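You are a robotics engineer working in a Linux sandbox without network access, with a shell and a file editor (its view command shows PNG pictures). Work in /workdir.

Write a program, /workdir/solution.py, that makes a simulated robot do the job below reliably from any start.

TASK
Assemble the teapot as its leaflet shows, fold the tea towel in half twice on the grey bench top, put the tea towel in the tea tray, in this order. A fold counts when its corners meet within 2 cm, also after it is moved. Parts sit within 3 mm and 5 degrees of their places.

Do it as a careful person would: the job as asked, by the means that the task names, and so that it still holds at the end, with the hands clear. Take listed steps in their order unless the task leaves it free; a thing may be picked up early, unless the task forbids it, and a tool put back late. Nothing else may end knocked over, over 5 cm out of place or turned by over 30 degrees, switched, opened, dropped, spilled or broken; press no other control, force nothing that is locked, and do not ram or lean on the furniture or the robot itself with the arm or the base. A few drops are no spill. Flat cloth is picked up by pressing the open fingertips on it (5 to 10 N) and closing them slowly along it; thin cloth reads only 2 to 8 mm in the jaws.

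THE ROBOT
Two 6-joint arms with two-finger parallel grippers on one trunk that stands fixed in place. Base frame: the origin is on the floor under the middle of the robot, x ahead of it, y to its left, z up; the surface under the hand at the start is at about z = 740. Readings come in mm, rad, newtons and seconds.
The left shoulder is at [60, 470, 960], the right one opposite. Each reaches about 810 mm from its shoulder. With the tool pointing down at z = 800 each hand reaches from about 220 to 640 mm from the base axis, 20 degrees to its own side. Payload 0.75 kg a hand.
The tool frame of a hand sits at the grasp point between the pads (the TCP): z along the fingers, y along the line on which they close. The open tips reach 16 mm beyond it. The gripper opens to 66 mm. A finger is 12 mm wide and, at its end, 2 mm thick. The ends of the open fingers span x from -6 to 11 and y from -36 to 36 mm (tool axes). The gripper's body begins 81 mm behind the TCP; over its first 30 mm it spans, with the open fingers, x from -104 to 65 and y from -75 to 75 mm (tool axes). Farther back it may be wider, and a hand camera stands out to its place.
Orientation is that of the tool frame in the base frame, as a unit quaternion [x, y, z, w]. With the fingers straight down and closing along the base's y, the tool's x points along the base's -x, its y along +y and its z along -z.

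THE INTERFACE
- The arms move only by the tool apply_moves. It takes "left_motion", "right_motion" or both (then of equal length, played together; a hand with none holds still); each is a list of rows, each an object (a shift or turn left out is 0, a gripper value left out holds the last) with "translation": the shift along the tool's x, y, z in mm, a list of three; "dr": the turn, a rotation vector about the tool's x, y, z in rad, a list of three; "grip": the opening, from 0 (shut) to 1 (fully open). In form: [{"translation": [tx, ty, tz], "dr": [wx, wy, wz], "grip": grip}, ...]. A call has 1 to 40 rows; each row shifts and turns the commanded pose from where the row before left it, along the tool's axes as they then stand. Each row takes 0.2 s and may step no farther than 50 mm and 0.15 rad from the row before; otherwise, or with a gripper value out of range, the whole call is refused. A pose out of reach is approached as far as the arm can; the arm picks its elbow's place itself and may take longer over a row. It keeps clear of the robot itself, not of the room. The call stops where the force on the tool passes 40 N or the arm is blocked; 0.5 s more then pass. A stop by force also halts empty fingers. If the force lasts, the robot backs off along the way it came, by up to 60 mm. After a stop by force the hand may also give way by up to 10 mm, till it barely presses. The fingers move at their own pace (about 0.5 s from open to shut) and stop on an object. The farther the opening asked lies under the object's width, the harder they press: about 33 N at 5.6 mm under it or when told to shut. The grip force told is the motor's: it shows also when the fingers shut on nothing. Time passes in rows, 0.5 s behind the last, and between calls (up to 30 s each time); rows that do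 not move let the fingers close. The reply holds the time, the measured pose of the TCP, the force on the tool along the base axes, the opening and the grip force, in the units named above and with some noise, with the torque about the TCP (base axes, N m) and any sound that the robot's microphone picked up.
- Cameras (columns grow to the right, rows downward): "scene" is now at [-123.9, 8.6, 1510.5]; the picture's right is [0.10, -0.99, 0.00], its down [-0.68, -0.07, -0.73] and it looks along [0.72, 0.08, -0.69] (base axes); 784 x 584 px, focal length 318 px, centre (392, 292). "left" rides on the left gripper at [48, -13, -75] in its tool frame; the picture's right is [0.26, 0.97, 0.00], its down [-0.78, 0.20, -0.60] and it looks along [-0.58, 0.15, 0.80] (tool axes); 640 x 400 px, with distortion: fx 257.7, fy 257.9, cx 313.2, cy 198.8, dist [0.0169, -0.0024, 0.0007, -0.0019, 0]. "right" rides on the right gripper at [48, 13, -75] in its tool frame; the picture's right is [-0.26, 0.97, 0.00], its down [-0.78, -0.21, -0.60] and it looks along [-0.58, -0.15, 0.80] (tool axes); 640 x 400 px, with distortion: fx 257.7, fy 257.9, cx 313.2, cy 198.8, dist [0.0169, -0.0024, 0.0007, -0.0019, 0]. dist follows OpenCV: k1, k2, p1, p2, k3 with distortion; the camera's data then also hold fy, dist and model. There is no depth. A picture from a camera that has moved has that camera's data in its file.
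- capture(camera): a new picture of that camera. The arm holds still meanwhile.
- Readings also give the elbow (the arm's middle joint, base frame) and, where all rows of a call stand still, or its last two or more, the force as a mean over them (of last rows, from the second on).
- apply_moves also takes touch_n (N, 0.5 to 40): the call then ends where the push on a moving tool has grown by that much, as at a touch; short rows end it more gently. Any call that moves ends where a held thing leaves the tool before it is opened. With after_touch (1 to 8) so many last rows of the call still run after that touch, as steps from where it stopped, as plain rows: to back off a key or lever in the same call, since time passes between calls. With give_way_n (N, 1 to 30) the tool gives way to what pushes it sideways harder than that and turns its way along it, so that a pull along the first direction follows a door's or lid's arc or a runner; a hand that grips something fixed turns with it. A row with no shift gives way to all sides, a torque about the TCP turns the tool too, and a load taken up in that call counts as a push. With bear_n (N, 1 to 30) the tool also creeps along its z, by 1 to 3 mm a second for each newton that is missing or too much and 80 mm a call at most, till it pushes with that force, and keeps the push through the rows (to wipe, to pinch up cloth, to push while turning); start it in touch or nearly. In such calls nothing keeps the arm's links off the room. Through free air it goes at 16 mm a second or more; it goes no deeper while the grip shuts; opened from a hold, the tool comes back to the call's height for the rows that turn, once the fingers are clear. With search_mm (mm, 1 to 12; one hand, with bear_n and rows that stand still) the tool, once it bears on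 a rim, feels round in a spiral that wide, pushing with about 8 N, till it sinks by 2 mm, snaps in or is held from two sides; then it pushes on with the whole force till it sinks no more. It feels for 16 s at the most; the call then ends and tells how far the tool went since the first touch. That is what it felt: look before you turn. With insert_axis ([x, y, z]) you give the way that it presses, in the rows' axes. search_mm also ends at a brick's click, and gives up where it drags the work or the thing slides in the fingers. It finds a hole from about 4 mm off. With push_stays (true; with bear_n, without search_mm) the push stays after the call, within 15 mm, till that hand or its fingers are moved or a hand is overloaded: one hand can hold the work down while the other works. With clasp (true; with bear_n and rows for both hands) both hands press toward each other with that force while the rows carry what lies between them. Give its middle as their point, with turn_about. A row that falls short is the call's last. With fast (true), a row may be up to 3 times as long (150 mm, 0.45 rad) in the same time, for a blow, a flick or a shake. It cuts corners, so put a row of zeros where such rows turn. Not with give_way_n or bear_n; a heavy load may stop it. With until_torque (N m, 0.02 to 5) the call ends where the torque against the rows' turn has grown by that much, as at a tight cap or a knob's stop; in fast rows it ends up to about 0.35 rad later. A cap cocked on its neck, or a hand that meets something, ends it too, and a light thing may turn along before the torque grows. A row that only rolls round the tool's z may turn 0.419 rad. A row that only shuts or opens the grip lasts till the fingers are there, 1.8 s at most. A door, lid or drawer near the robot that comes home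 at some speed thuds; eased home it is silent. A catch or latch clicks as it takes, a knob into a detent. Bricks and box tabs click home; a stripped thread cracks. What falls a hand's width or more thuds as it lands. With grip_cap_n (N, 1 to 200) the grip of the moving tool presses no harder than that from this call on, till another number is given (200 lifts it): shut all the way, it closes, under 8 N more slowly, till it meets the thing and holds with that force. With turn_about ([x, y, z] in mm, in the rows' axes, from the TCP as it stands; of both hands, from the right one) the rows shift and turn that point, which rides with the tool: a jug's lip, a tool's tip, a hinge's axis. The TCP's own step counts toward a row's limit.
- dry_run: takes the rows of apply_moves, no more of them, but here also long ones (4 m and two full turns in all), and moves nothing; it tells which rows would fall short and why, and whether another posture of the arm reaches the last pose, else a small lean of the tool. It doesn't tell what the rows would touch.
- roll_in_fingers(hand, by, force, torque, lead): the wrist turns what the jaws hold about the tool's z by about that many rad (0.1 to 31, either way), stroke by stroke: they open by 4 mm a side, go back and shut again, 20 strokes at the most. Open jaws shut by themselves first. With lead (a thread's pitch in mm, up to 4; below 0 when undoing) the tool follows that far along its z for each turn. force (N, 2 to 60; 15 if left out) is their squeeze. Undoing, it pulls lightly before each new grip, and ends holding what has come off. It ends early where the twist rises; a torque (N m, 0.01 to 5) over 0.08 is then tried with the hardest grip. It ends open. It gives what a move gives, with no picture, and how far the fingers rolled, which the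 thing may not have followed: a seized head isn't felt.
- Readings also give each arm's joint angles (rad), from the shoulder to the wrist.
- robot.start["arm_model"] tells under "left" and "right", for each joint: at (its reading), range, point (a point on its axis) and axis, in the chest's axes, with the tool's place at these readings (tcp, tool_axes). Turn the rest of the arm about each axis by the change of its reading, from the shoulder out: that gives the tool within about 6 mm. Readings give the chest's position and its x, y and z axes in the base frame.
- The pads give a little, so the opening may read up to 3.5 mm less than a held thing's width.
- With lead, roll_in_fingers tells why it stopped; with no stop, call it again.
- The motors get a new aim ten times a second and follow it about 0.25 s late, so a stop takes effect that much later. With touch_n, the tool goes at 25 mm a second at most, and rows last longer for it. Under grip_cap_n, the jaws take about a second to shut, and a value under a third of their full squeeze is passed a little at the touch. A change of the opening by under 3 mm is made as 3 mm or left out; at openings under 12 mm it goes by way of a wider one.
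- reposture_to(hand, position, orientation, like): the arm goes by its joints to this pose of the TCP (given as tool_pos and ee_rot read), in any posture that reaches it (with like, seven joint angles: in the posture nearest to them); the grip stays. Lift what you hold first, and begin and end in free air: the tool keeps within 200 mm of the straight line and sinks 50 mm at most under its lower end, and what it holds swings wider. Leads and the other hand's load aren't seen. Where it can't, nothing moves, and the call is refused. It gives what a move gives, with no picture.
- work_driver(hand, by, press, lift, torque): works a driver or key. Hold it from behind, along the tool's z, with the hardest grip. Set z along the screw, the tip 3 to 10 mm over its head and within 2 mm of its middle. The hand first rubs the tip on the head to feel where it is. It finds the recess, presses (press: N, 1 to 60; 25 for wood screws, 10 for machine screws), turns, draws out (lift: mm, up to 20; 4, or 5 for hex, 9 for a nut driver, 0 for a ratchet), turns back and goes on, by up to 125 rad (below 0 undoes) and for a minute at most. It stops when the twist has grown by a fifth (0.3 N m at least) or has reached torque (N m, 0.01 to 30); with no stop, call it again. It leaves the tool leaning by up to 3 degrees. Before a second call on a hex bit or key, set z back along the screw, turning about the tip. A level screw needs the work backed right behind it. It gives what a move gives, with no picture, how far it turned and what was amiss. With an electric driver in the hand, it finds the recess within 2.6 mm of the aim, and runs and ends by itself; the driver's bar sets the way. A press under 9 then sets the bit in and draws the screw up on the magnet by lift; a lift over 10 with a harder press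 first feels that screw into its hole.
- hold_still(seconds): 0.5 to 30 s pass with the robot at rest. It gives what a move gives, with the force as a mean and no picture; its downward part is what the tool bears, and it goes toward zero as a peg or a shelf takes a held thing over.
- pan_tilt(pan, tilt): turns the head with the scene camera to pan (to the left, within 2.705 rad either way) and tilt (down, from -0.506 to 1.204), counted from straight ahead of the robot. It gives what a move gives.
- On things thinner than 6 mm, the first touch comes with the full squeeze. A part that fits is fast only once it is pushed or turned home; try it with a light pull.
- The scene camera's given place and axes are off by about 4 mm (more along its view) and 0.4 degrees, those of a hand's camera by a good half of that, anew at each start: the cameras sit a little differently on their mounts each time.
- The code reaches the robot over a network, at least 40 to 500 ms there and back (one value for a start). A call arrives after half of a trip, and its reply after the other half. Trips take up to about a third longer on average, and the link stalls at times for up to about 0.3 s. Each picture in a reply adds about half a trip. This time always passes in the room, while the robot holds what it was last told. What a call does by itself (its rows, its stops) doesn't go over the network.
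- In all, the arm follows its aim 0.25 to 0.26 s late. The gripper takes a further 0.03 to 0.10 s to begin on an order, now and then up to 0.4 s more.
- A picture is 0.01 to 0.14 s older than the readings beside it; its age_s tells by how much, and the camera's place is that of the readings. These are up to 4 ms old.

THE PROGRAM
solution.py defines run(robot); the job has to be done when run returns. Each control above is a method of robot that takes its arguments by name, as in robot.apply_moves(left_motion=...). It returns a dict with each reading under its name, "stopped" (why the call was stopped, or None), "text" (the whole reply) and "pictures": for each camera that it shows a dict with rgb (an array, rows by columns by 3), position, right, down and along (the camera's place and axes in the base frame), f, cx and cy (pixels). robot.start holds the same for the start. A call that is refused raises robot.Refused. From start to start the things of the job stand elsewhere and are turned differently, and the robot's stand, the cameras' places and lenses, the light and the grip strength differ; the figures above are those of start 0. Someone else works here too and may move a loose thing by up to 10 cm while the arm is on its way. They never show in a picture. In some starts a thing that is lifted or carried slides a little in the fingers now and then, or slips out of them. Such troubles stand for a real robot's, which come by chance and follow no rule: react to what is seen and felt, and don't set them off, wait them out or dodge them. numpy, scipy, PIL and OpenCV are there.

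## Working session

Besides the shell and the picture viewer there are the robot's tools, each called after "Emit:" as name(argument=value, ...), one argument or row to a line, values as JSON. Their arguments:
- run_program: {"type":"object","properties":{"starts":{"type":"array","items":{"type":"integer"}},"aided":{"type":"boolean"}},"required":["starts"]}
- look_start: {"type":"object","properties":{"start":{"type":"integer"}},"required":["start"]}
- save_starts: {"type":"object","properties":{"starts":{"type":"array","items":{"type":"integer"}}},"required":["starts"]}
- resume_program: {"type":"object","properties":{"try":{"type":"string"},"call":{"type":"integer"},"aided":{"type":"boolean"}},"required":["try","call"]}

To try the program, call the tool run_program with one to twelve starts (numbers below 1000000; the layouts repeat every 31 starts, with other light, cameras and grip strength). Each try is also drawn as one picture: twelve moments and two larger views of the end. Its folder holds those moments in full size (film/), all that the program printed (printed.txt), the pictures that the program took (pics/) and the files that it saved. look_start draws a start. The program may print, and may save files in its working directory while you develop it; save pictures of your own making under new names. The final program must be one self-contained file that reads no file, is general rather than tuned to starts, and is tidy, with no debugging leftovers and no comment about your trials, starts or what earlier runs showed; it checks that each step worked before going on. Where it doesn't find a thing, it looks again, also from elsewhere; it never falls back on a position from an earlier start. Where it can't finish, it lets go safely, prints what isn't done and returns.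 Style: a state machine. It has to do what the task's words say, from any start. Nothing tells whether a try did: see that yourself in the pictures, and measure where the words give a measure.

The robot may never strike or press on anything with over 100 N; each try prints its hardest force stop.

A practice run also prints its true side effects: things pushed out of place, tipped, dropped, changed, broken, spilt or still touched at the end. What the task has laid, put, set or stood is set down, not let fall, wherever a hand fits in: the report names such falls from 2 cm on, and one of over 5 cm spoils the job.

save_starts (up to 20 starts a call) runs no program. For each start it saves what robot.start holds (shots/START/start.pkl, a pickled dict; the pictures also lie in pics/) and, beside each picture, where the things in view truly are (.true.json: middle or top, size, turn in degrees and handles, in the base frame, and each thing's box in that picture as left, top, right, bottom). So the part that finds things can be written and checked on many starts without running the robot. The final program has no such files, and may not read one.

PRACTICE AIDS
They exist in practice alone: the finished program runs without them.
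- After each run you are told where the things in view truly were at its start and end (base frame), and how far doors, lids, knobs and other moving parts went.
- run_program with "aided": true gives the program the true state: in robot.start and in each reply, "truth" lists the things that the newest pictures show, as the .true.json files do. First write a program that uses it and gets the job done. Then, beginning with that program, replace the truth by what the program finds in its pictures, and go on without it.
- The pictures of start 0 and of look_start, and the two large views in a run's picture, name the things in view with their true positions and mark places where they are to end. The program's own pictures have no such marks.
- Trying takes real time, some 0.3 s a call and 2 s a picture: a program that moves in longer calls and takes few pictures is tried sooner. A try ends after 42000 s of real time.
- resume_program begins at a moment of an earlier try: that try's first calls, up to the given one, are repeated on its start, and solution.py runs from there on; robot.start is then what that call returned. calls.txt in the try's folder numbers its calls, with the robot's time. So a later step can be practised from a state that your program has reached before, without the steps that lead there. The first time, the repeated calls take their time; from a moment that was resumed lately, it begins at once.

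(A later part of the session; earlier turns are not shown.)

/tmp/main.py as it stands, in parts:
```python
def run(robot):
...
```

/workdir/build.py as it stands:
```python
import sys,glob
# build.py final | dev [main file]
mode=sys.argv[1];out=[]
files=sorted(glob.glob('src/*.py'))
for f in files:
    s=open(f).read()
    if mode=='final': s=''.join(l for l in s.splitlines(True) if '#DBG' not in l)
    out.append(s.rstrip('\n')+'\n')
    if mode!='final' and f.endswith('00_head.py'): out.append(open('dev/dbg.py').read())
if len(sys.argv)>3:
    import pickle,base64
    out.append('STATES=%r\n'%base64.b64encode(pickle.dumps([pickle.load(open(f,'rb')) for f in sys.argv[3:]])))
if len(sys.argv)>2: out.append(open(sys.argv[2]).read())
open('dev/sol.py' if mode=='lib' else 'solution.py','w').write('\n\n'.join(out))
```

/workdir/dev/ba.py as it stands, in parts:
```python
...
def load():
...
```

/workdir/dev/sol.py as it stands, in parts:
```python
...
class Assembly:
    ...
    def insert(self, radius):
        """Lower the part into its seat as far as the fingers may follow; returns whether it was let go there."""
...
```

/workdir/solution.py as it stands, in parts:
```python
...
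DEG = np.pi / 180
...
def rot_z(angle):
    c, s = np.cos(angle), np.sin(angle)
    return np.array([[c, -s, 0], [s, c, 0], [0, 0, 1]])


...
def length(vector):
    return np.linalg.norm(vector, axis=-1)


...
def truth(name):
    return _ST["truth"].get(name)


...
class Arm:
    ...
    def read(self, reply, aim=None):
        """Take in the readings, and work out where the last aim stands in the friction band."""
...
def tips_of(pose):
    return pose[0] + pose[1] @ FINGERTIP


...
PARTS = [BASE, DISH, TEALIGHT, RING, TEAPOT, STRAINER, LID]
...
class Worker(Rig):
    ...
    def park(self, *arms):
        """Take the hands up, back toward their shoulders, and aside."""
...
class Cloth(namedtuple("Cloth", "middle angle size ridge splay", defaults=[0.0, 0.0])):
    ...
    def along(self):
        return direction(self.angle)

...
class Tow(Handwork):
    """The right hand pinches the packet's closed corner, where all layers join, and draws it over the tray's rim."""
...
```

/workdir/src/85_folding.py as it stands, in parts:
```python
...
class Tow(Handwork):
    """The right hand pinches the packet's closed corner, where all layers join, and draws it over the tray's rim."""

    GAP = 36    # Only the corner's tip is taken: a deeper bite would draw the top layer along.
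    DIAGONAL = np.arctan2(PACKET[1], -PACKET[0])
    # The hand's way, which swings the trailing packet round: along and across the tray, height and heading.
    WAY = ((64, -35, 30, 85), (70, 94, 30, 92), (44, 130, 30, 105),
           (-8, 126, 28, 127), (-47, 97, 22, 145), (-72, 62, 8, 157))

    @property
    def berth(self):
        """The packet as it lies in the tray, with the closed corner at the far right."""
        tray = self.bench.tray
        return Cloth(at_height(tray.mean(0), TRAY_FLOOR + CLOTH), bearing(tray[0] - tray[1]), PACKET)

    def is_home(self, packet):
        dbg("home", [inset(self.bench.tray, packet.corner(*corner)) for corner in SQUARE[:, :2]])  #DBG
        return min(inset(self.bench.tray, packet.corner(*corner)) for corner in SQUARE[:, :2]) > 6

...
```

Emit:
resume_program(
  try="129_start1103",
  call=454,
  aided=true,
)

```text
start 1103: the program ran to its end; ended at 1227 s after 12 calls; force stops 0; side effects: none; picture: runs/132_start1103/film.png
truly, at the start (base frame, mm): teapot warmer base middle [506.0, 309.0, 746.0], turned 39.0 degrees; candle dish middle [389.0, -526.0, 746.0], turned 17.0 degrees; tealight middle [650.0, -307.0, 748.0], turned 134.0 degrees; warmer ring middle [496.0, 531.0, 762.0], turned -19.0 degrees; enamel teapot middle [316.0, 357.0, 786.0], turned -101.0 degrees; tea strainer middle [355.0, 525.0, 773.0], turned 101.0 degrees; teapot lid middle [723.0, -214.0, 756.0], turned 25.0 degrees; tea towel middle [351.0, 12.0, 741.0], its own corners [[204.0, -194.0, 741.0], [486.0, -194.0, 741.0], [491.0, 208.0, 741.0], [210.0, 209.0, 744.0]], 100% lying open; grey bench top top [550.0, 0.0, 740.0], turned -90.0 degrees; tray top [369.0, -339.0, 746.0], turned -94.0 degrees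; tea tray middle [369.0, -339.0, 749.0], turned -94.0 degrees
truly, at the end (base frame, mm): teapot warmer base middle [505.0, 309.0, 746.0], turned 39.0 degrees; warmer ring middle [505.0, 309.0, 768.0], turned -47.0 degrees; enamel teapot middle [505.0, 310.0, 831.0], turned -177.0 degrees; tea strainer middle [506.0, 310.0, 855.0], turned 71.0 degrees; teapot lid middle [506.0, 310.0, 897.0], turned 155.0 degrees; tea towel middle [372.0, -359.0, 754.0], its own corners [[287.0, -280.0, 749.0], [291.0, -280.0, 747.0], [292.0, -284.0, 752.0], [281.0, -283.0, 749.0]], 26% lying open; grey bench top top [550.0, 0.0, 740.0], turned -90.0 degrees; tray top [386.0, -290.0, 746.0], turned -86.0 degrees
[[ 0.3  0.4 -0.3 -3.2 -0.9 -1.1]
 [ 1.7  1.  -1.5 -3.1  0.6 -0.3]]
(-8, 126, 28, 127) [ 368.1 -466.1  778.4] [-2.7  0.3  0.1] [369.0, -339.0, 749.0] -94.0 [[250.0, -289.0, 758.0], [195.0, -410.0, 769.0], [367.0, -467.0, 766.0], [438.0, -369.0, 758.0]]
(-30, 110, 24.6, 137) [ 390.6 -453.4  770.7] [-3.8 -0.9  0.8] [369.0, -339.0, 749.0] -94.0 [[254.0, -305.0, 750.0], [218.0, -430.0, 781.0], [374.0, -470.0, 767.0], [453.0, -364.0, 755.0]]
(-47, 97, 22, 145) [ 408.2 -439.4  768.4] [-3.3 -0.6  1.9] [376.0, -324.0, 749.0] -92.0 [[265.0, -300.0, 749.0], [235.0, -425.0, 781.0], [394.0, -457.0, 764.0], [466.0, -348.0, 757.0]]
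(-72, 62, 8, 157) [ 437.3 -406.9  756.4] [-3.5 -1.2  1.2] [386.0, -290.0, 749.0] -86.0 [[281.0, -284.0, 749.0], [264.0, -415.0, 777.0], [424.0, -424.0, 750.0], [484.0, -313.0, 758.0]]
```

```bash
cd /workdir && (cat dev/hook_x.py; echo 'WAYS=[[(44,128,34,105),(-8,124,40,127)],[(-47,97,42,145)],[(-68,68,34,156)],[(-72,62,8,157)]]') > /tmp/main.py && python build.py dev /tmp/main.py && python solution.py
```

```text
(no output)
```

Emit:
resume_program(
  try="129_start1103",
  call=454,
  aided=true,
)

```text
start 1103: the program ran to its end; ended at 1227 s after 12 calls; force stops 0; side effects: none; picture: runs/133_start1103/film.png
truly, at the start (base frame, mm): teapot warmer base middle [506.0, 309.0, 746.0], turned 39.0 degrees; candle dish middle [389.0, -526.0, 746.0], turned 17.0 degrees; tealight middle [650.0, -307.0, 748.0], turned 134.0 degrees; warmer ring middle [496.0, 531.0, 762.0], turned -19.0 degrees; enamel teapot middle [316.0, 357.0, 786.0], turned -101.0 degrees; tea strainer middle [355.0, 525.0, 773.0], turned 101.0 degrees; teapot lid middle [723.0, -214.0, 756.0], turned 25.0 degrees; tea towel middle [351.0, 12.0, 741.0], its own corners [[204.0, -194.0, 741.0], [486.0, -194.0, 741.0], [491.0, 208.0, 741.0], [210.0, 209.0, 744.0]], 100% lying open; grey bench top top [550.0, 0.0, 740.0], turned -90.0 degrees; tray top [369.0, -339.0, 746.0], turned -94.0 degrees; tea tray middle [369.0, -339.0, 749.0], turned -94.0 degrees
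truly, at the end (base frame, mm): teapot warmer base middle [505.0, 309.0, 746.0], turned 39.0 degrees; warmer ring middle [505.0, 309.0, 768.0], turned -47.0 degrees; enamel teapot middle [505.0, 310.0, 831.0], turned -177.0 degrees; tea strainer middle [506.0, 310.0, 855.0], turned 71.0 degrees; teapot lid middle [506.0, 310.0, 897.0], turned 155.0 degrees; tea towel middle [354.0, -368.0, 752.0], its own corners [[247.0, -322.0, 748.0], [252.0, -320.0, 747.0], [252.0, -325.0, 757.0], [246.0, -329.0, 760.0]], 27% lying open; grey bench top top [550.0, 0.0, 740.0], turned -90.0 degrees; tray top [369.0, -339.0, 746.0], turned -94.0 degrees
[[ 0.3  0.4 -0.3 -3.2 -0.9 -1.1]
 [ 1.7  1.  -1.5 -3.1  0.6 -0.3]]
(-8, 124, 40, 127) [ 367.7 -464.1  790. ] [-2.7  0.3 -0.1] [369.0, -339.0, 749.0] -94.0 [[251.0, -289.0, 758.0], [195.0, -410.0, 767.0], [367.0, -466.0, 778.0], [438.0, -370.0, 760.0]]
(-47, 97, 42, 145) [ 408.  -439.6  788.4] [-3.6 -0.1 -0.2] [369.0, -339.0, 749.0] -94.0 [[248.0, -311.0, 759.0], [233.0, -439.0, 783.0], [410.0, -440.0, 778.0], [450.0, -332.0, 760.0]]
(-68, 68, 34, 156) [ 431.4 -412.5  780. ] [-3.2  0.2  0.4] [369.0, -339.0, 749.0] -94.0 [[448.0, -297.0, 759.0], [250.0, -319.0, 748.0], [262.0, -449.0, 786.0], [420.0, -430.0, 774.0]]
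(-72, 62, 8, 157) [ 437.2 -406.4  756.2] [-2.7 -0.3  0.7] [369.0, -339.0, 749.0] -94.0 [[443.0, -284.0, 760.0], [248.0, -322.0, 748.0], [271.0, -451.0, 786.0], [430.0, -425.0, 751.0]]
```

```bash
cd /workdir && python - <<'E'
import pickle,glob,numpy as np,os,sys
sys.path.insert(0,'dev')
out=[]
for f in sorted(glob.glob('runs/*/state*.pkl')):
    if int(f[5:8])<84: continue
    try: s=pickle.load(open(f,'rb'))
    except Exception as e: continue
    if s.get('state')=='put_in_tray':
        d=os.path.dirname(f);first=open(d+'/calls.txt').readline().split()
        t=s['rest']['tray'];n=[l.split()[0] for l in open(d+'/calls.txt') if abs(float(l.split()[1])-s['t'])<0.06]
        out.append(f"{f[5:]} c{n} {t.mean(0)[:2].round().astype(int)} {round(np.degrees(np.arctan2(*(t[1]-t[0])[1::-1])))}")
print(len(out));print('\n'.join(out[-36:]))
E
grep -h "towed TRUE" runs/1[01]*/log.txt runs/09*/log.txt 2>/dev/null | wc -l
```

```text
31
085_start1001/state473.pkl c['471'] [ 382 -429] -6
085_start1008/state496.pkl c['494'] [ 326 -354] -7
089_start1001/state31.pkl c['487'] [ 382 -429] -6
094_start295/state161.pkl c['495'] [ 330 -352] -8
095_start1001/state491.pkl c['489'] [ 382 -429] -6
095_start1008/state484.pkl c['482'] [ 327 -354] -9
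095_start1013/state409.pkl c['407', '408'] [ 390 -234] 13
095_start1015/state446.pkl c['444'] [ 358 -393] -1
095_start1018/state420.pkl c['418'] [ 349 -286] 9
095_start1023/state412.pkl c['410'] [ 432 -214] -1
095_start330/state500.pkl c['498'] [ 379 -346] 0
095_start331/state430.pkl c['428'] [ 390 -236] 15
095_start332/state459.pkl c['457'] [ 400 -398] 12
095_start333/state480.pkl c['478'] [ 358 -397] -1
095_start334/state454.pkl c['452'] [ 398 -333] 0
095_start335/state475.pkl c['473'] [ 370 -264] -10
096_start335/state86.pkl c['488'] [ 370 -264] -10
105_start1001/state475.pkl c['473'] [ 382 -429] -6
105_start1007/state487.pkl c['485'] [ 337 -278] 6
105_start1008/state502.pkl c['500'] [ 326 -354] -9
105_start1012/state456.pkl c['454', '455'] [ 378 -348] 0
105_start1015/state465.pkl c['463'] [ 356 -393] -1
105_start1027/state470.pkl c['468'] [ 331 -460] -3
105_start1041/state443.pkl c['441'] [ 364 -340] -5
105_start1042/state457.pkl c['455'] [ 408 -399] -19
105_start1044/state438.pkl c['436'] [ 391 -234] 14
105_start302/state473.pkl c['471'] [ 356 -393] -1
105_start308/state435.pkl c['433'] [ 343 -362] -6
107_start1052/state425.pkl c['423'] [ 343 -364] -6
107_start1053/state477.pkl c['475', '476'] [ 388 -402] 3
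107_start1055/state504.pkl c['502'] [ 356 -237] -4
28
```

```bash
cd /workdir && cat > dev/way_x.py <<'E'
_snap = dbg_snap
def dbg_snap(w, cams, name):
    if name in ("towing", "towed", "end"):
        _snap(w, "scene" if name == "end" else "right", name)
        t, c = truth("teatray") or truth("tray"), truth("towel"); R = rot_z((t["yaw"] + 90) * DEG); m = np.array(t.get("centre", t.get("top"))); m[2] = 746
        k = (np.array(c["corners"]) - m) @ R; o = np.array(c["own_corners"])
        print(name, "mid", ((c["centre"] - m) @ R).round(), k[np.argsort(np.arctan2(k[:, 1], k[:, 0]))].round().astype(int).tolist(), "gap", round(length(o[:, None] - o).max()), "tips", ((tips_of(w.right.pose) - m) @ R).round())
_run = Tow.run
def run_(self, p):
    _run(self, p); self.worker.park(self.worker.right); dbg_snap(self.worker, "scene", "end"); raise KeyboardInterrupt
Tow.run = run_
E
cat > dev/way.sh <<'E'
(cat dev/way_x.py; echo "$1") > /tmp/main.py
python build.py dev /tmp/main.py runs/107_start1052/state425.pkl runs/107_start1055/state504.pkl runs/105_start1042/state457.pkl runs/105_start1044/state438.pkl runs/105_start1027/state470.pkl && python solution.py
E
sh dev/way.sh 'Tow.WAY=((64,-35,30,85),(70,88,34,92),(42,114,38,105),(-12,108,42,127),(-53,84,42,145),(-73,64,32,156),(-77,60,8,157))'
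```

```text
(no output)
```

Emit:
resume_program(
  try="107_start1052",
  call=423,
  aided=true,
)

```text
start 1052: the simulator could not run this start; take another
```

Emit:
resume_program(
  try="105_start1044",
  call=436,
  aided=true,
)

```text
start 1044: the program ran to its end; ended at 922 s after 21 calls; force stops 0; side effects: none; picture: runs/135_start1044/film.png
truly, at the start (base frame, mm): teapot warmer base middle [476.0, 445.0, 746.0], turned -99.0 degrees; candle dish middle [668.0, -205.0, 746.0], turned 22.0 degrees; tealight middle [607.0, 69.0, 748.0], turned 16.0 degrees; warmer ring middle [620.0, 483.0, 762.0], turned -83.0 degrees; enamel teapot middle [326.0, 463.0, 786.0], turned -91.0 degrees; tea strainer middle [552.0, 617.0, 773.0], turned -90.0 degrees; teapot lid middle [630.0, -96.0, 756.0], turned 90.0 degrees; tea towel middle [398.0, 168.0, 741.0], its own corners [[251.0, -37.0, 741.0], [532.0, -38.0, 741.0], [538.0, 364.0, 741.0], [257.0, 365.0, 744.0]], 100% lying open; grey bench top top [600.0, 150.0, 740.0], turned -90.0 degrees; tray top [391.0, -238.0, 746.0], turned -76.0 degrees; tea tray middle [391.0, -238.0, 749.0], turned -76.0 degrees; teapot leaflet middle [835.0, 333.0, 873.0], turned -81.0 degrees
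truly, at the end (base frame, mm): teapot warmer base middle [475.0, 445.0, 746.0], turned -99.0 degrees; tealight middle [475.0, 445.0, 758.0], turned -26.0 degrees; warmer ring middle [476.0, 445.0, 768.0], turned -87.0 degrees; enamel teapot middle [477.0, 446.0, 831.0], turned 180.0 degrees; tea strainer middle [476.0, 445.0, 855.0], turned -108.0 degrees; teapot lid middle [476.0, 445.0, 897.0], turned 174.0 degrees; tea towel middle [413.0, -227.0, 751.0], its own corners [[316.0, -161.0, 748.0], [319.0, -160.0, 747.0], [319.0, -165.0, 752.0], [318.0, -161.0, 750.0]], 26% lying open; grey bench top top [600.0, 150.0, 740.0], turned -90.0 degrees; tray top [391.0, -238.0, 746.0], turned -76.0 degrees
towing mid [-32.   2.  10.] [[-77, -87, 23], [57, -67, 37], [9, 107, 22], [-125, 83, 15]] gap 7 tips [-70. -81.  36.]
towed mid [22.  7.  5.] [[-93, -41, 4], [79, -70, 1], [135, 47, 24], [-55, 93, 2]] gap 7 tips [ 79. -57.  11.]
end mid [24.  5.  5.] [[-93, -41, 4], [95, -83, 15], [135, 48, 25], [-54, 93, 2]] gap 7 tips [-260. -370.  296.]
```

Emit:
resume_program(
  try="105_start1042",
  call=455,
  aided=true,
)

```text
start 1042: the program ran to its end; ended at 932 s after 21 calls; force stops 0; side effects: none; picture: runs/136_start1042/film.png
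truly, at the start (base frame, mm): teapot warmer base middle [499.0, 242.0, 746.0], turned -80.0 degrees; candle dish middle [614.0, -101.0, 746.0], turned -106.0 degrees; tealight middle [628.0, -295.0, 748.0], turned -111.0 degrees; warmer ring middle [637.0, 284.0, 762.0], turned 87.0 degrees; enamel teapot middle [319.0, 336.0, 786.0], turned -93.0 degrees; tea strainer middle [518.0, 369.0, 773.0], turned 123.0 degrees; teapot lid middle [753.0, -448.0, 756.0], turned 83.0 degrees; tea towel middle [435.0, -49.0, 741.0], its own corners [[286.0, -254.0, 742.0], [568.0, -256.0, 741.0], [577.0, 147.0, 741.0], [295.0, 149.0, 744.0]], 100% lying open; grey bench top top [600.0, -50.0, 740.0], turned -90.0 degrees; tray top [410.0, -398.0, 746.0], turned -109.0 degrees; tea tray middle [410.0, -398.0, 749.0], turned -109.0 degrees
truly, at the end (base frame, mm): teapot warmer base middle [499.0, 242.0, 746.0], turned -80.0 degrees; warmer ring middle [498.0, 242.0, 768.0], turned 37.0 degrees; enamel teapot middle [499.0, 243.0, 831.0], turned 180.0 degrees; tea strainer middle [500.0, 243.0, 855.0], turned 168.0 degrees; teapot lid middle [501.0, 243.0, 897.0], turned 168.0 degrees; tea towel middle [419.0, -403.0, 750.0], its own corners [[363.0, -299.0, 748.0], [368.0, -300.0, 747.0], [357.0, -308.0, 752.0], [354.0, -306.0, 750.0]], 28% lying open; grey bench top top [600.0, -50.0, 740.0], turned -90.0 degrees; tray top [410.0, -398.0, 746.0], turned -109.0 degrees; tea tray middle [410.0, -398.0, 749.0], turned -109.0 degrees
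towing mid [-46.  -5.  11.] [[-85, -89, 35], [52, -69, 25], [-12, 103, 21], [-146, 63, 31]] gap 17 tips [-71. -88.  36.]
towed mid [10. -2.  4.] [[-98, -68, 10], [70, -73, 8], [116, 52, 18], [-75, 79, 2]] gap 16 tips [ 76. -63.   9.]
end mid [10. -2.  4.] [[-98, -69, 8], [92, -79, 17], [116, 56, 18], [-77, 78, 2]] gap 16 tips [ -88. -306.  298.]
```

```bash
cd /workdir && sh dev/way.sh 'Tow.WAY=((64,-35,30,85),(70,94,32,92),(44,128,38,105),(-8,123,42,127),(-47,96,42,145),(-69,67,32,156),(-72,62,8,157))'
```

```text
(no output)
```

Emit:
resume_program(
  try="105_start1044",
  call=436,
  aided=true,
)

```text
start 1044: the program ran to its end; ended at 923 s after 22 calls; force stops 0; side effects: none; picture: runs/137_start1044/film.png
truly, at the start (base frame, mm): teapot warmer base middle [476.0, 445.0, 746.0], turned -99.0 degrees; candle dish middle [668.0, -205.0, 746.0], turned 22.0 degrees; tealight middle [607.0, 69.0, 748.0], turned 16.0 degrees; warmer ring middle [620.0, 483.0, 762.0], turned -83.0 degrees; enamel teapot middle [326.0, 463.0, 786.0], turned -91.0 degrees; tea strainer middle [552.0, 617.0, 773.0], turned -90.0 degrees; teapot lid middle [630.0, -96.0, 756.0], turned 90.0 degrees; tea towel middle [398.0, 168.0, 741.0], its own corners [[251.0, -37.0, 741.0], [532.0, -38.0, 741.0], [538.0, 364.0, 741.0], [257.0, 365.0, 744.0]], 100% lying open; grey bench top top [600.0, 150.0, 740.0], turned -90.0 degrees; tray top [391.0, -238.0, 746.0], turned -76.0 degrees; tea tray middle [391.0, -238.0, 749.0], turned -76.0 degrees; teapot leaflet middle [835.0, 333.0, 873.0], turned -81.0 degrees
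truly, at the end (base frame, mm): teapot warmer base middle [475.0, 445.0, 746.0], turned -99.0 degrees; warmer ring middle [476.0, 445.0, 768.0], turned -87.0 degrees; enamel teapot middle [477.0, 446.0, 831.0], turned 180.0 degrees; tea strainer middle [476.0, 445.0, 855.0], turned -108.0 degrees; teapot lid middle [476.0, 445.0, 897.0], turned 174.0 degrees; tea towel middle [400.0, -236.0, 750.0], its own corners [[296.0, -182.0, 748.0], [299.0, -180.0, 747.0], [299.0, -186.0, 752.0], [297.0, -182.0, 750.0]], 28% lying open; grey bench top top [600.0, 150.0, 740.0], turned -90.0 degrees; tray top [391.0, -238.0, 746.0], turned -76.0 degrees
towing mid [-39.  -1.   8.] [[-81, -90, 26], [59, -73, 16], [-7, 107, 23], [-136, 72, 24]] gap 7 tips [-68. -86.  33.]
towed mid [8. 0. 4.] [[-101, -60, 4], [68, -73, 2], [121, 53, 10], [-79, 77, 2]] gap 8 tips [ 73. -59.   9.]
end mid [ 9. -0.  4.] [[-101, -60, 4], [90, -79, 20], [122, 54, 9], [-79, 77, 2]] gap 8 tips [-263. -367.  297.]
```

Emit:
resume_program(
  try="105_start1042",
  call=455,
  aided=true,
)

```text
start 1042: the program ran to its end; ended at 933 s after 21 calls; force stops 0; side effects: none; picture: runs/138_start1042/film.png
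truly, at the start (base frame, mm): teapot warmer base middle [499.0, 242.0, 746.0], turned -80.0 degrees; candle dish middle [614.0, -101.0, 746.0], turned -106.0 degrees; tealight middle [628.0, -295.0, 748.0], turned -111.0 degrees; warmer ring middle [637.0, 284.0, 762.0], turned 87.0 degrees; enamel teapot middle [319.0, 336.0, 786.0], turned -93.0 degrees; tea strainer middle [518.0, 369.0, 773.0], turned 123.0 degrees; teapot lid middle [753.0, -448.0, 756.0], turned 83.0 degrees; tea towel middle [435.0, -49.0, 741.0], its own corners [[286.0, -254.0, 742.0], [568.0, -256.0, 741.0], [577.0, 147.0, 741.0], [295.0, 149.0, 744.0]], 100% lying open; grey bench top top [600.0, -50.0, 740.0], turned -90.0 degrees; tray top [410.0, -398.0, 746.0], turned -109.0 degrees; tea tray middle [410.0, -398.0, 749.0], turned -109.0 degrees
truly, at the end (base frame, mm): teapot warmer base middle [499.0, 242.0, 746.0], turned -80.0 degrees; warmer ring middle [498.0, 242.0, 768.0], turned 37.0 degrees; enamel teapot middle [499.0, 243.0, 831.0], turned 180.0 degrees; tea strainer middle [500.0, 243.0, 855.0], turned 168.0 degrees; teapot lid middle [501.0, 243.0, 897.0], turned 168.0 degrees; tea towel middle [414.0, -406.0, 750.0], its own corners [[356.0, -304.0, 748.0], [361.0, -305.0, 747.0], [350.0, -312.0, 752.0], [348.0, -310.0, 750.0]], 28% lying open; grey bench top top [600.0, -50.0, 740.0], turned -90.0 degrees; tray top [410.0, -398.0, 746.0], turned -109.0 degrees; tea tray middle [410.0, -398.0, 749.0], turned -109.0 degrees
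towing mid [-45.  -9.  10.] [[-84, -94, 32], [52, -74, 26], [-11, 99, 18], [-144, 61, 31]] gap 15 tips [-72. -93.  34.]
towed mid [ 6. -8.  5.] [[-101, -74, 10], [64, -76, 8], [111, 49, 17], [-81, 72, 2]] gap 14 tips [ 71. -66.  10.]
end mid [ 6. -6.  4.] [[-101, -74, 9], [87, -82, 18], [112, 53, 17], [-82, 71, 2]] gap 14 tips [ -90. -306.  299.]
```

Emit:
resume_program(
  try="105_start1027",
  call=468,
  aided=true,
)

```text
start 1027: the program ran to its end; ended at 970 s after 21 calls; force stops 0; side effects: none; picture: runs/139_start1027/film.png
truly, at the start (base frame, mm): teapot warmer base middle [432.0, 190.0, 746.0], turned -89.0 degrees; candle dish middle [567.0, -164.0, 746.0], turned 29.0 degrees; tealight middle [715.0, -225.0, 748.0], turned 146.0 degrees; warmer ring middle [574.0, 328.0, 762.0], turned -117.0 degrees; enamel teapot middle [272.0, 297.0, 786.0], turned -99.0 degrees; tea strainer middle [425.0, 456.0, 773.0], turned 54.0 degrees; teapot lid middle [606.0, -516.0, 756.0], turned 13.0 degrees; tea towel middle [353.0, -102.0, 741.0], its own corners [[182.0, -288.0, 741.0], [462.0, -322.0, 741.0], [516.0, 77.0, 741.0], [237.0, 110.0, 744.0]], 100% lying open; grey bench top top [550.0, -100.0, 740.0], turned -90.0 degrees; tray top [334.0, -459.0, 746.0], turned -93.0 degrees; tea tray middle [334.0, -459.0, 749.0], turned -93.0 degrees
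truly, at the end (base frame, mm): teapot warmer base middle [430.0, 191.0, 746.0], turned -89.0 degrees; tealight middle [430.0, 191.0, 758.0], turned -130.0 degrees; warmer ring middle [429.0, 191.0, 768.0], turned -137.0 degrees; enamel teapot middle [431.0, 191.0, 831.0], turned -178.0 degrees; tea strainer middle [431.0, 191.0, 855.0], turned 20.0 degrees; teapot lid middle [431.0, 190.0, 897.0], turned 108.0 degrees; tea towel middle [344.0, -459.0, 750.0], its own corners [[265.0, -371.0, 749.0], [269.0, -372.0, 747.0], [261.0, -381.0, 751.0], [259.0, -377.0, 749.0]], 28% lying open; grey bench top top [550.0, -100.0, 740.0], turned -90.0 degrees; tray top [334.0, -459.0, 746.0], turned -93.0 degrees; tea tray middle [334.0, -459.0, 749.0], turned -93.0 degrees; notched panel middle [460.0, 925.0, 865.0], turned -90.0 degrees; bulb holder middle [260.0, 940.0, 752.0], turned -90.0 degrees; notched panel middle [460.0, 975.0, 865.0], turned -90.0 degrees
towing mid [-38.  -6.   9.] [[-81, -95, 22], [54, -72, 15], [2, 99, 20], [-136, 69, 25]] gap 14 tips [-72. -95.  34.]
towed mid [9. 1. 4.] [[-103, -60, 5], [69, -71, 0], [118, 53, 19], [-73, 84, 3]] gap 13 tips [ 72. -64.  10.]
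end mid [10.  1.  4.] [[-103, -60, 4], [86, -81, 19], [118, 54, 18], [-74, 84, 3]] gap 13 tips [ -99. -207.  301.]
```

```bash
cd /workdir && python - <<'E'
f='src/85_folding.py';s=open(f).read()
old=s[s.index("    WAY = ((64, -35"):s.index("    @property\n    def berth")]
new='''    # It comes back high over the right rim, where the hanging corner could hook the tray and drag it along.
    WAY = ((64, -35, 30, 85), (70, 94, 32, 92), (44, 128, 38, 105), (-7, 123, 42, 127),
           (-44, 96, 42, 145), (-65, 67, 32, 156), (-68, 62, 8, 157))

'''
open(f,'w').write(s.replace(old,new))
E
diff dev/src_128/85_folding.py src/85_folding.py
(cat dev/hook_x.py; cat <<'E'
    j.towel = berth; j.assembly.built = PARTS[:]; j.to_do = j.to_do[3:]; j.on_failure = j.let_go_of_towel; j.survey = j.look_at_towel; j.run()
WAYS=[Tow.WAY[2:]]
E
) > /tmp/main.py && python build.py dev /tmp/main.py && python solution.py
```

```text
287,288c287,289
<     WAY = ((64, -35, 30, 85), (70, 94, 30, 92), (44, 130, 30, 105),
<            (-8, 126, 28, 127), (-47, 97, 22, 145), (-72, 62, 8, 157))
---
>     # It comes back high over the right rim, where the hanging corner could hook the tray and drag it along.
>     WAY = ((64, -35, 30, 85), (70, 94, 32, 92), (44, 128, 38, 105), (-7, 123, 42, 127),
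>            (-44, 96, 42, 145), (-65, 67, 32, 156), (-68, 62, 8, 157))
```

Emit:
resume_program(
  try="129_start1103",
  call=454,
  aided=true,
)

```text
start 1103: the program ran to its end; ended at 1255 s after 23 calls; force stops 0; side effects: none; picture: runs/140_start1103/film.png
truly, at the start (base frame, mm): teapot warmer base middle [506.0, 309.0, 746.0], turned 39.0 degrees; candle dish middle [389.0, -526.0, 746.0], turned 17.0 degrees; tealight middle [650.0, -307.0, 748.0], turned 134.0 degrees; warmer ring middle [496.0, 531.0, 762.0], turned -19.0 degrees; enamel teapot middle [316.0, 357.0, 786.0], turned -101.0 degrees; tea strainer middle [355.0, 525.0, 773.0], turned 101.0 degrees; teapot lid middle [723.0, -214.0, 756.0], turned 25.0 degrees; tea towel middle [351.0, 12.0, 741.0], its own corners [[204.0, -194.0, 741.0], [486.0, -194.0, 741.0], [491.0, 208.0, 741.0], [210.0, 209.0, 744.0]], 100% lying open; grey bench top top [550.0, 0.0, 740.0], turned -90.0 degrees; tray top [369.0, -339.0, 746.0], turned -94.0 degrees; tea tray middle [369.0, -339.0, 749.0], turned -94.0 degrees
truly, at the end (base frame, mm): teapot warmer base middle [505.0, 309.0, 746.0], turned 39.0 degrees; warmer ring middle [505.0, 309.0, 768.0], turned -47.0 degrees; enamel teapot middle [505.0, 310.0, 831.0], turned -177.0 degrees; tea strainer middle [506.0, 310.0, 855.0], turned 71.0 degrees; teapot lid middle [506.0, 310.0, 897.0], turned 155.0 degrees; tea towel middle [368.0, -331.0, 750.0], its own corners [[276.0, -258.0, 748.0], [280.0, -258.0, 747.0], [278.0, -262.0, 752.0], [269.0, -262.0, 749.0]], 27% lying open; grey bench top top [550.0, 0.0, 740.0], turned -90.0 degrees; tray top [369.0, -339.0, 746.0], turned -94.0 degrees
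[[ 0.3  0.4 -0.3 -3.2 -0.9 -1.1]
 [ 1.7  1.  -1.5 -3.1  0.6 -0.3]]
(-68, 62, 8, 157) [ 431.5 -407.8  757.7] [-2.3 -0.4  1.2] [369.0, -339.0, 749.0] -94.0 [[443.0, -286.0, 759.0], [243.0, -323.0, 761.0], [265.0, -445.0, 787.0], [438.0, -408.0, 752.0]]
All done.
```

```bash
cd /workdir && python build.py final && python dev/lint.py; awk 'length>120' solution.py; grep -n -i "dbg\|truth" solution.py; diff dev/final_128.py solution.py; cp solution.py dev/final_141.py; cp -r src dev/src_141
```

```text
undefined set()
once []
attrs set()
2071,2072c2071,2073
<     WAY = ((64, -35, 30, 85), (70, 94, 30, 92), (44, 130, 30, 105),
<            (-8, 126, 28, 127), (-47, 97, 22, 145), (-72, 62, 8, 157))
---
>     # It comes back high over the right rim, where the hanging corner could hook the tray and drag it along.
>     WAY = ((64, -35, 30, 85), (70, 94, 32, 92), (44, 128, 38, 105), (-7, 123, 42, 127),
>            (-44, 96, 42, 145), (-65, 67, 32, 156), (-68, 62, 8, 157))
```

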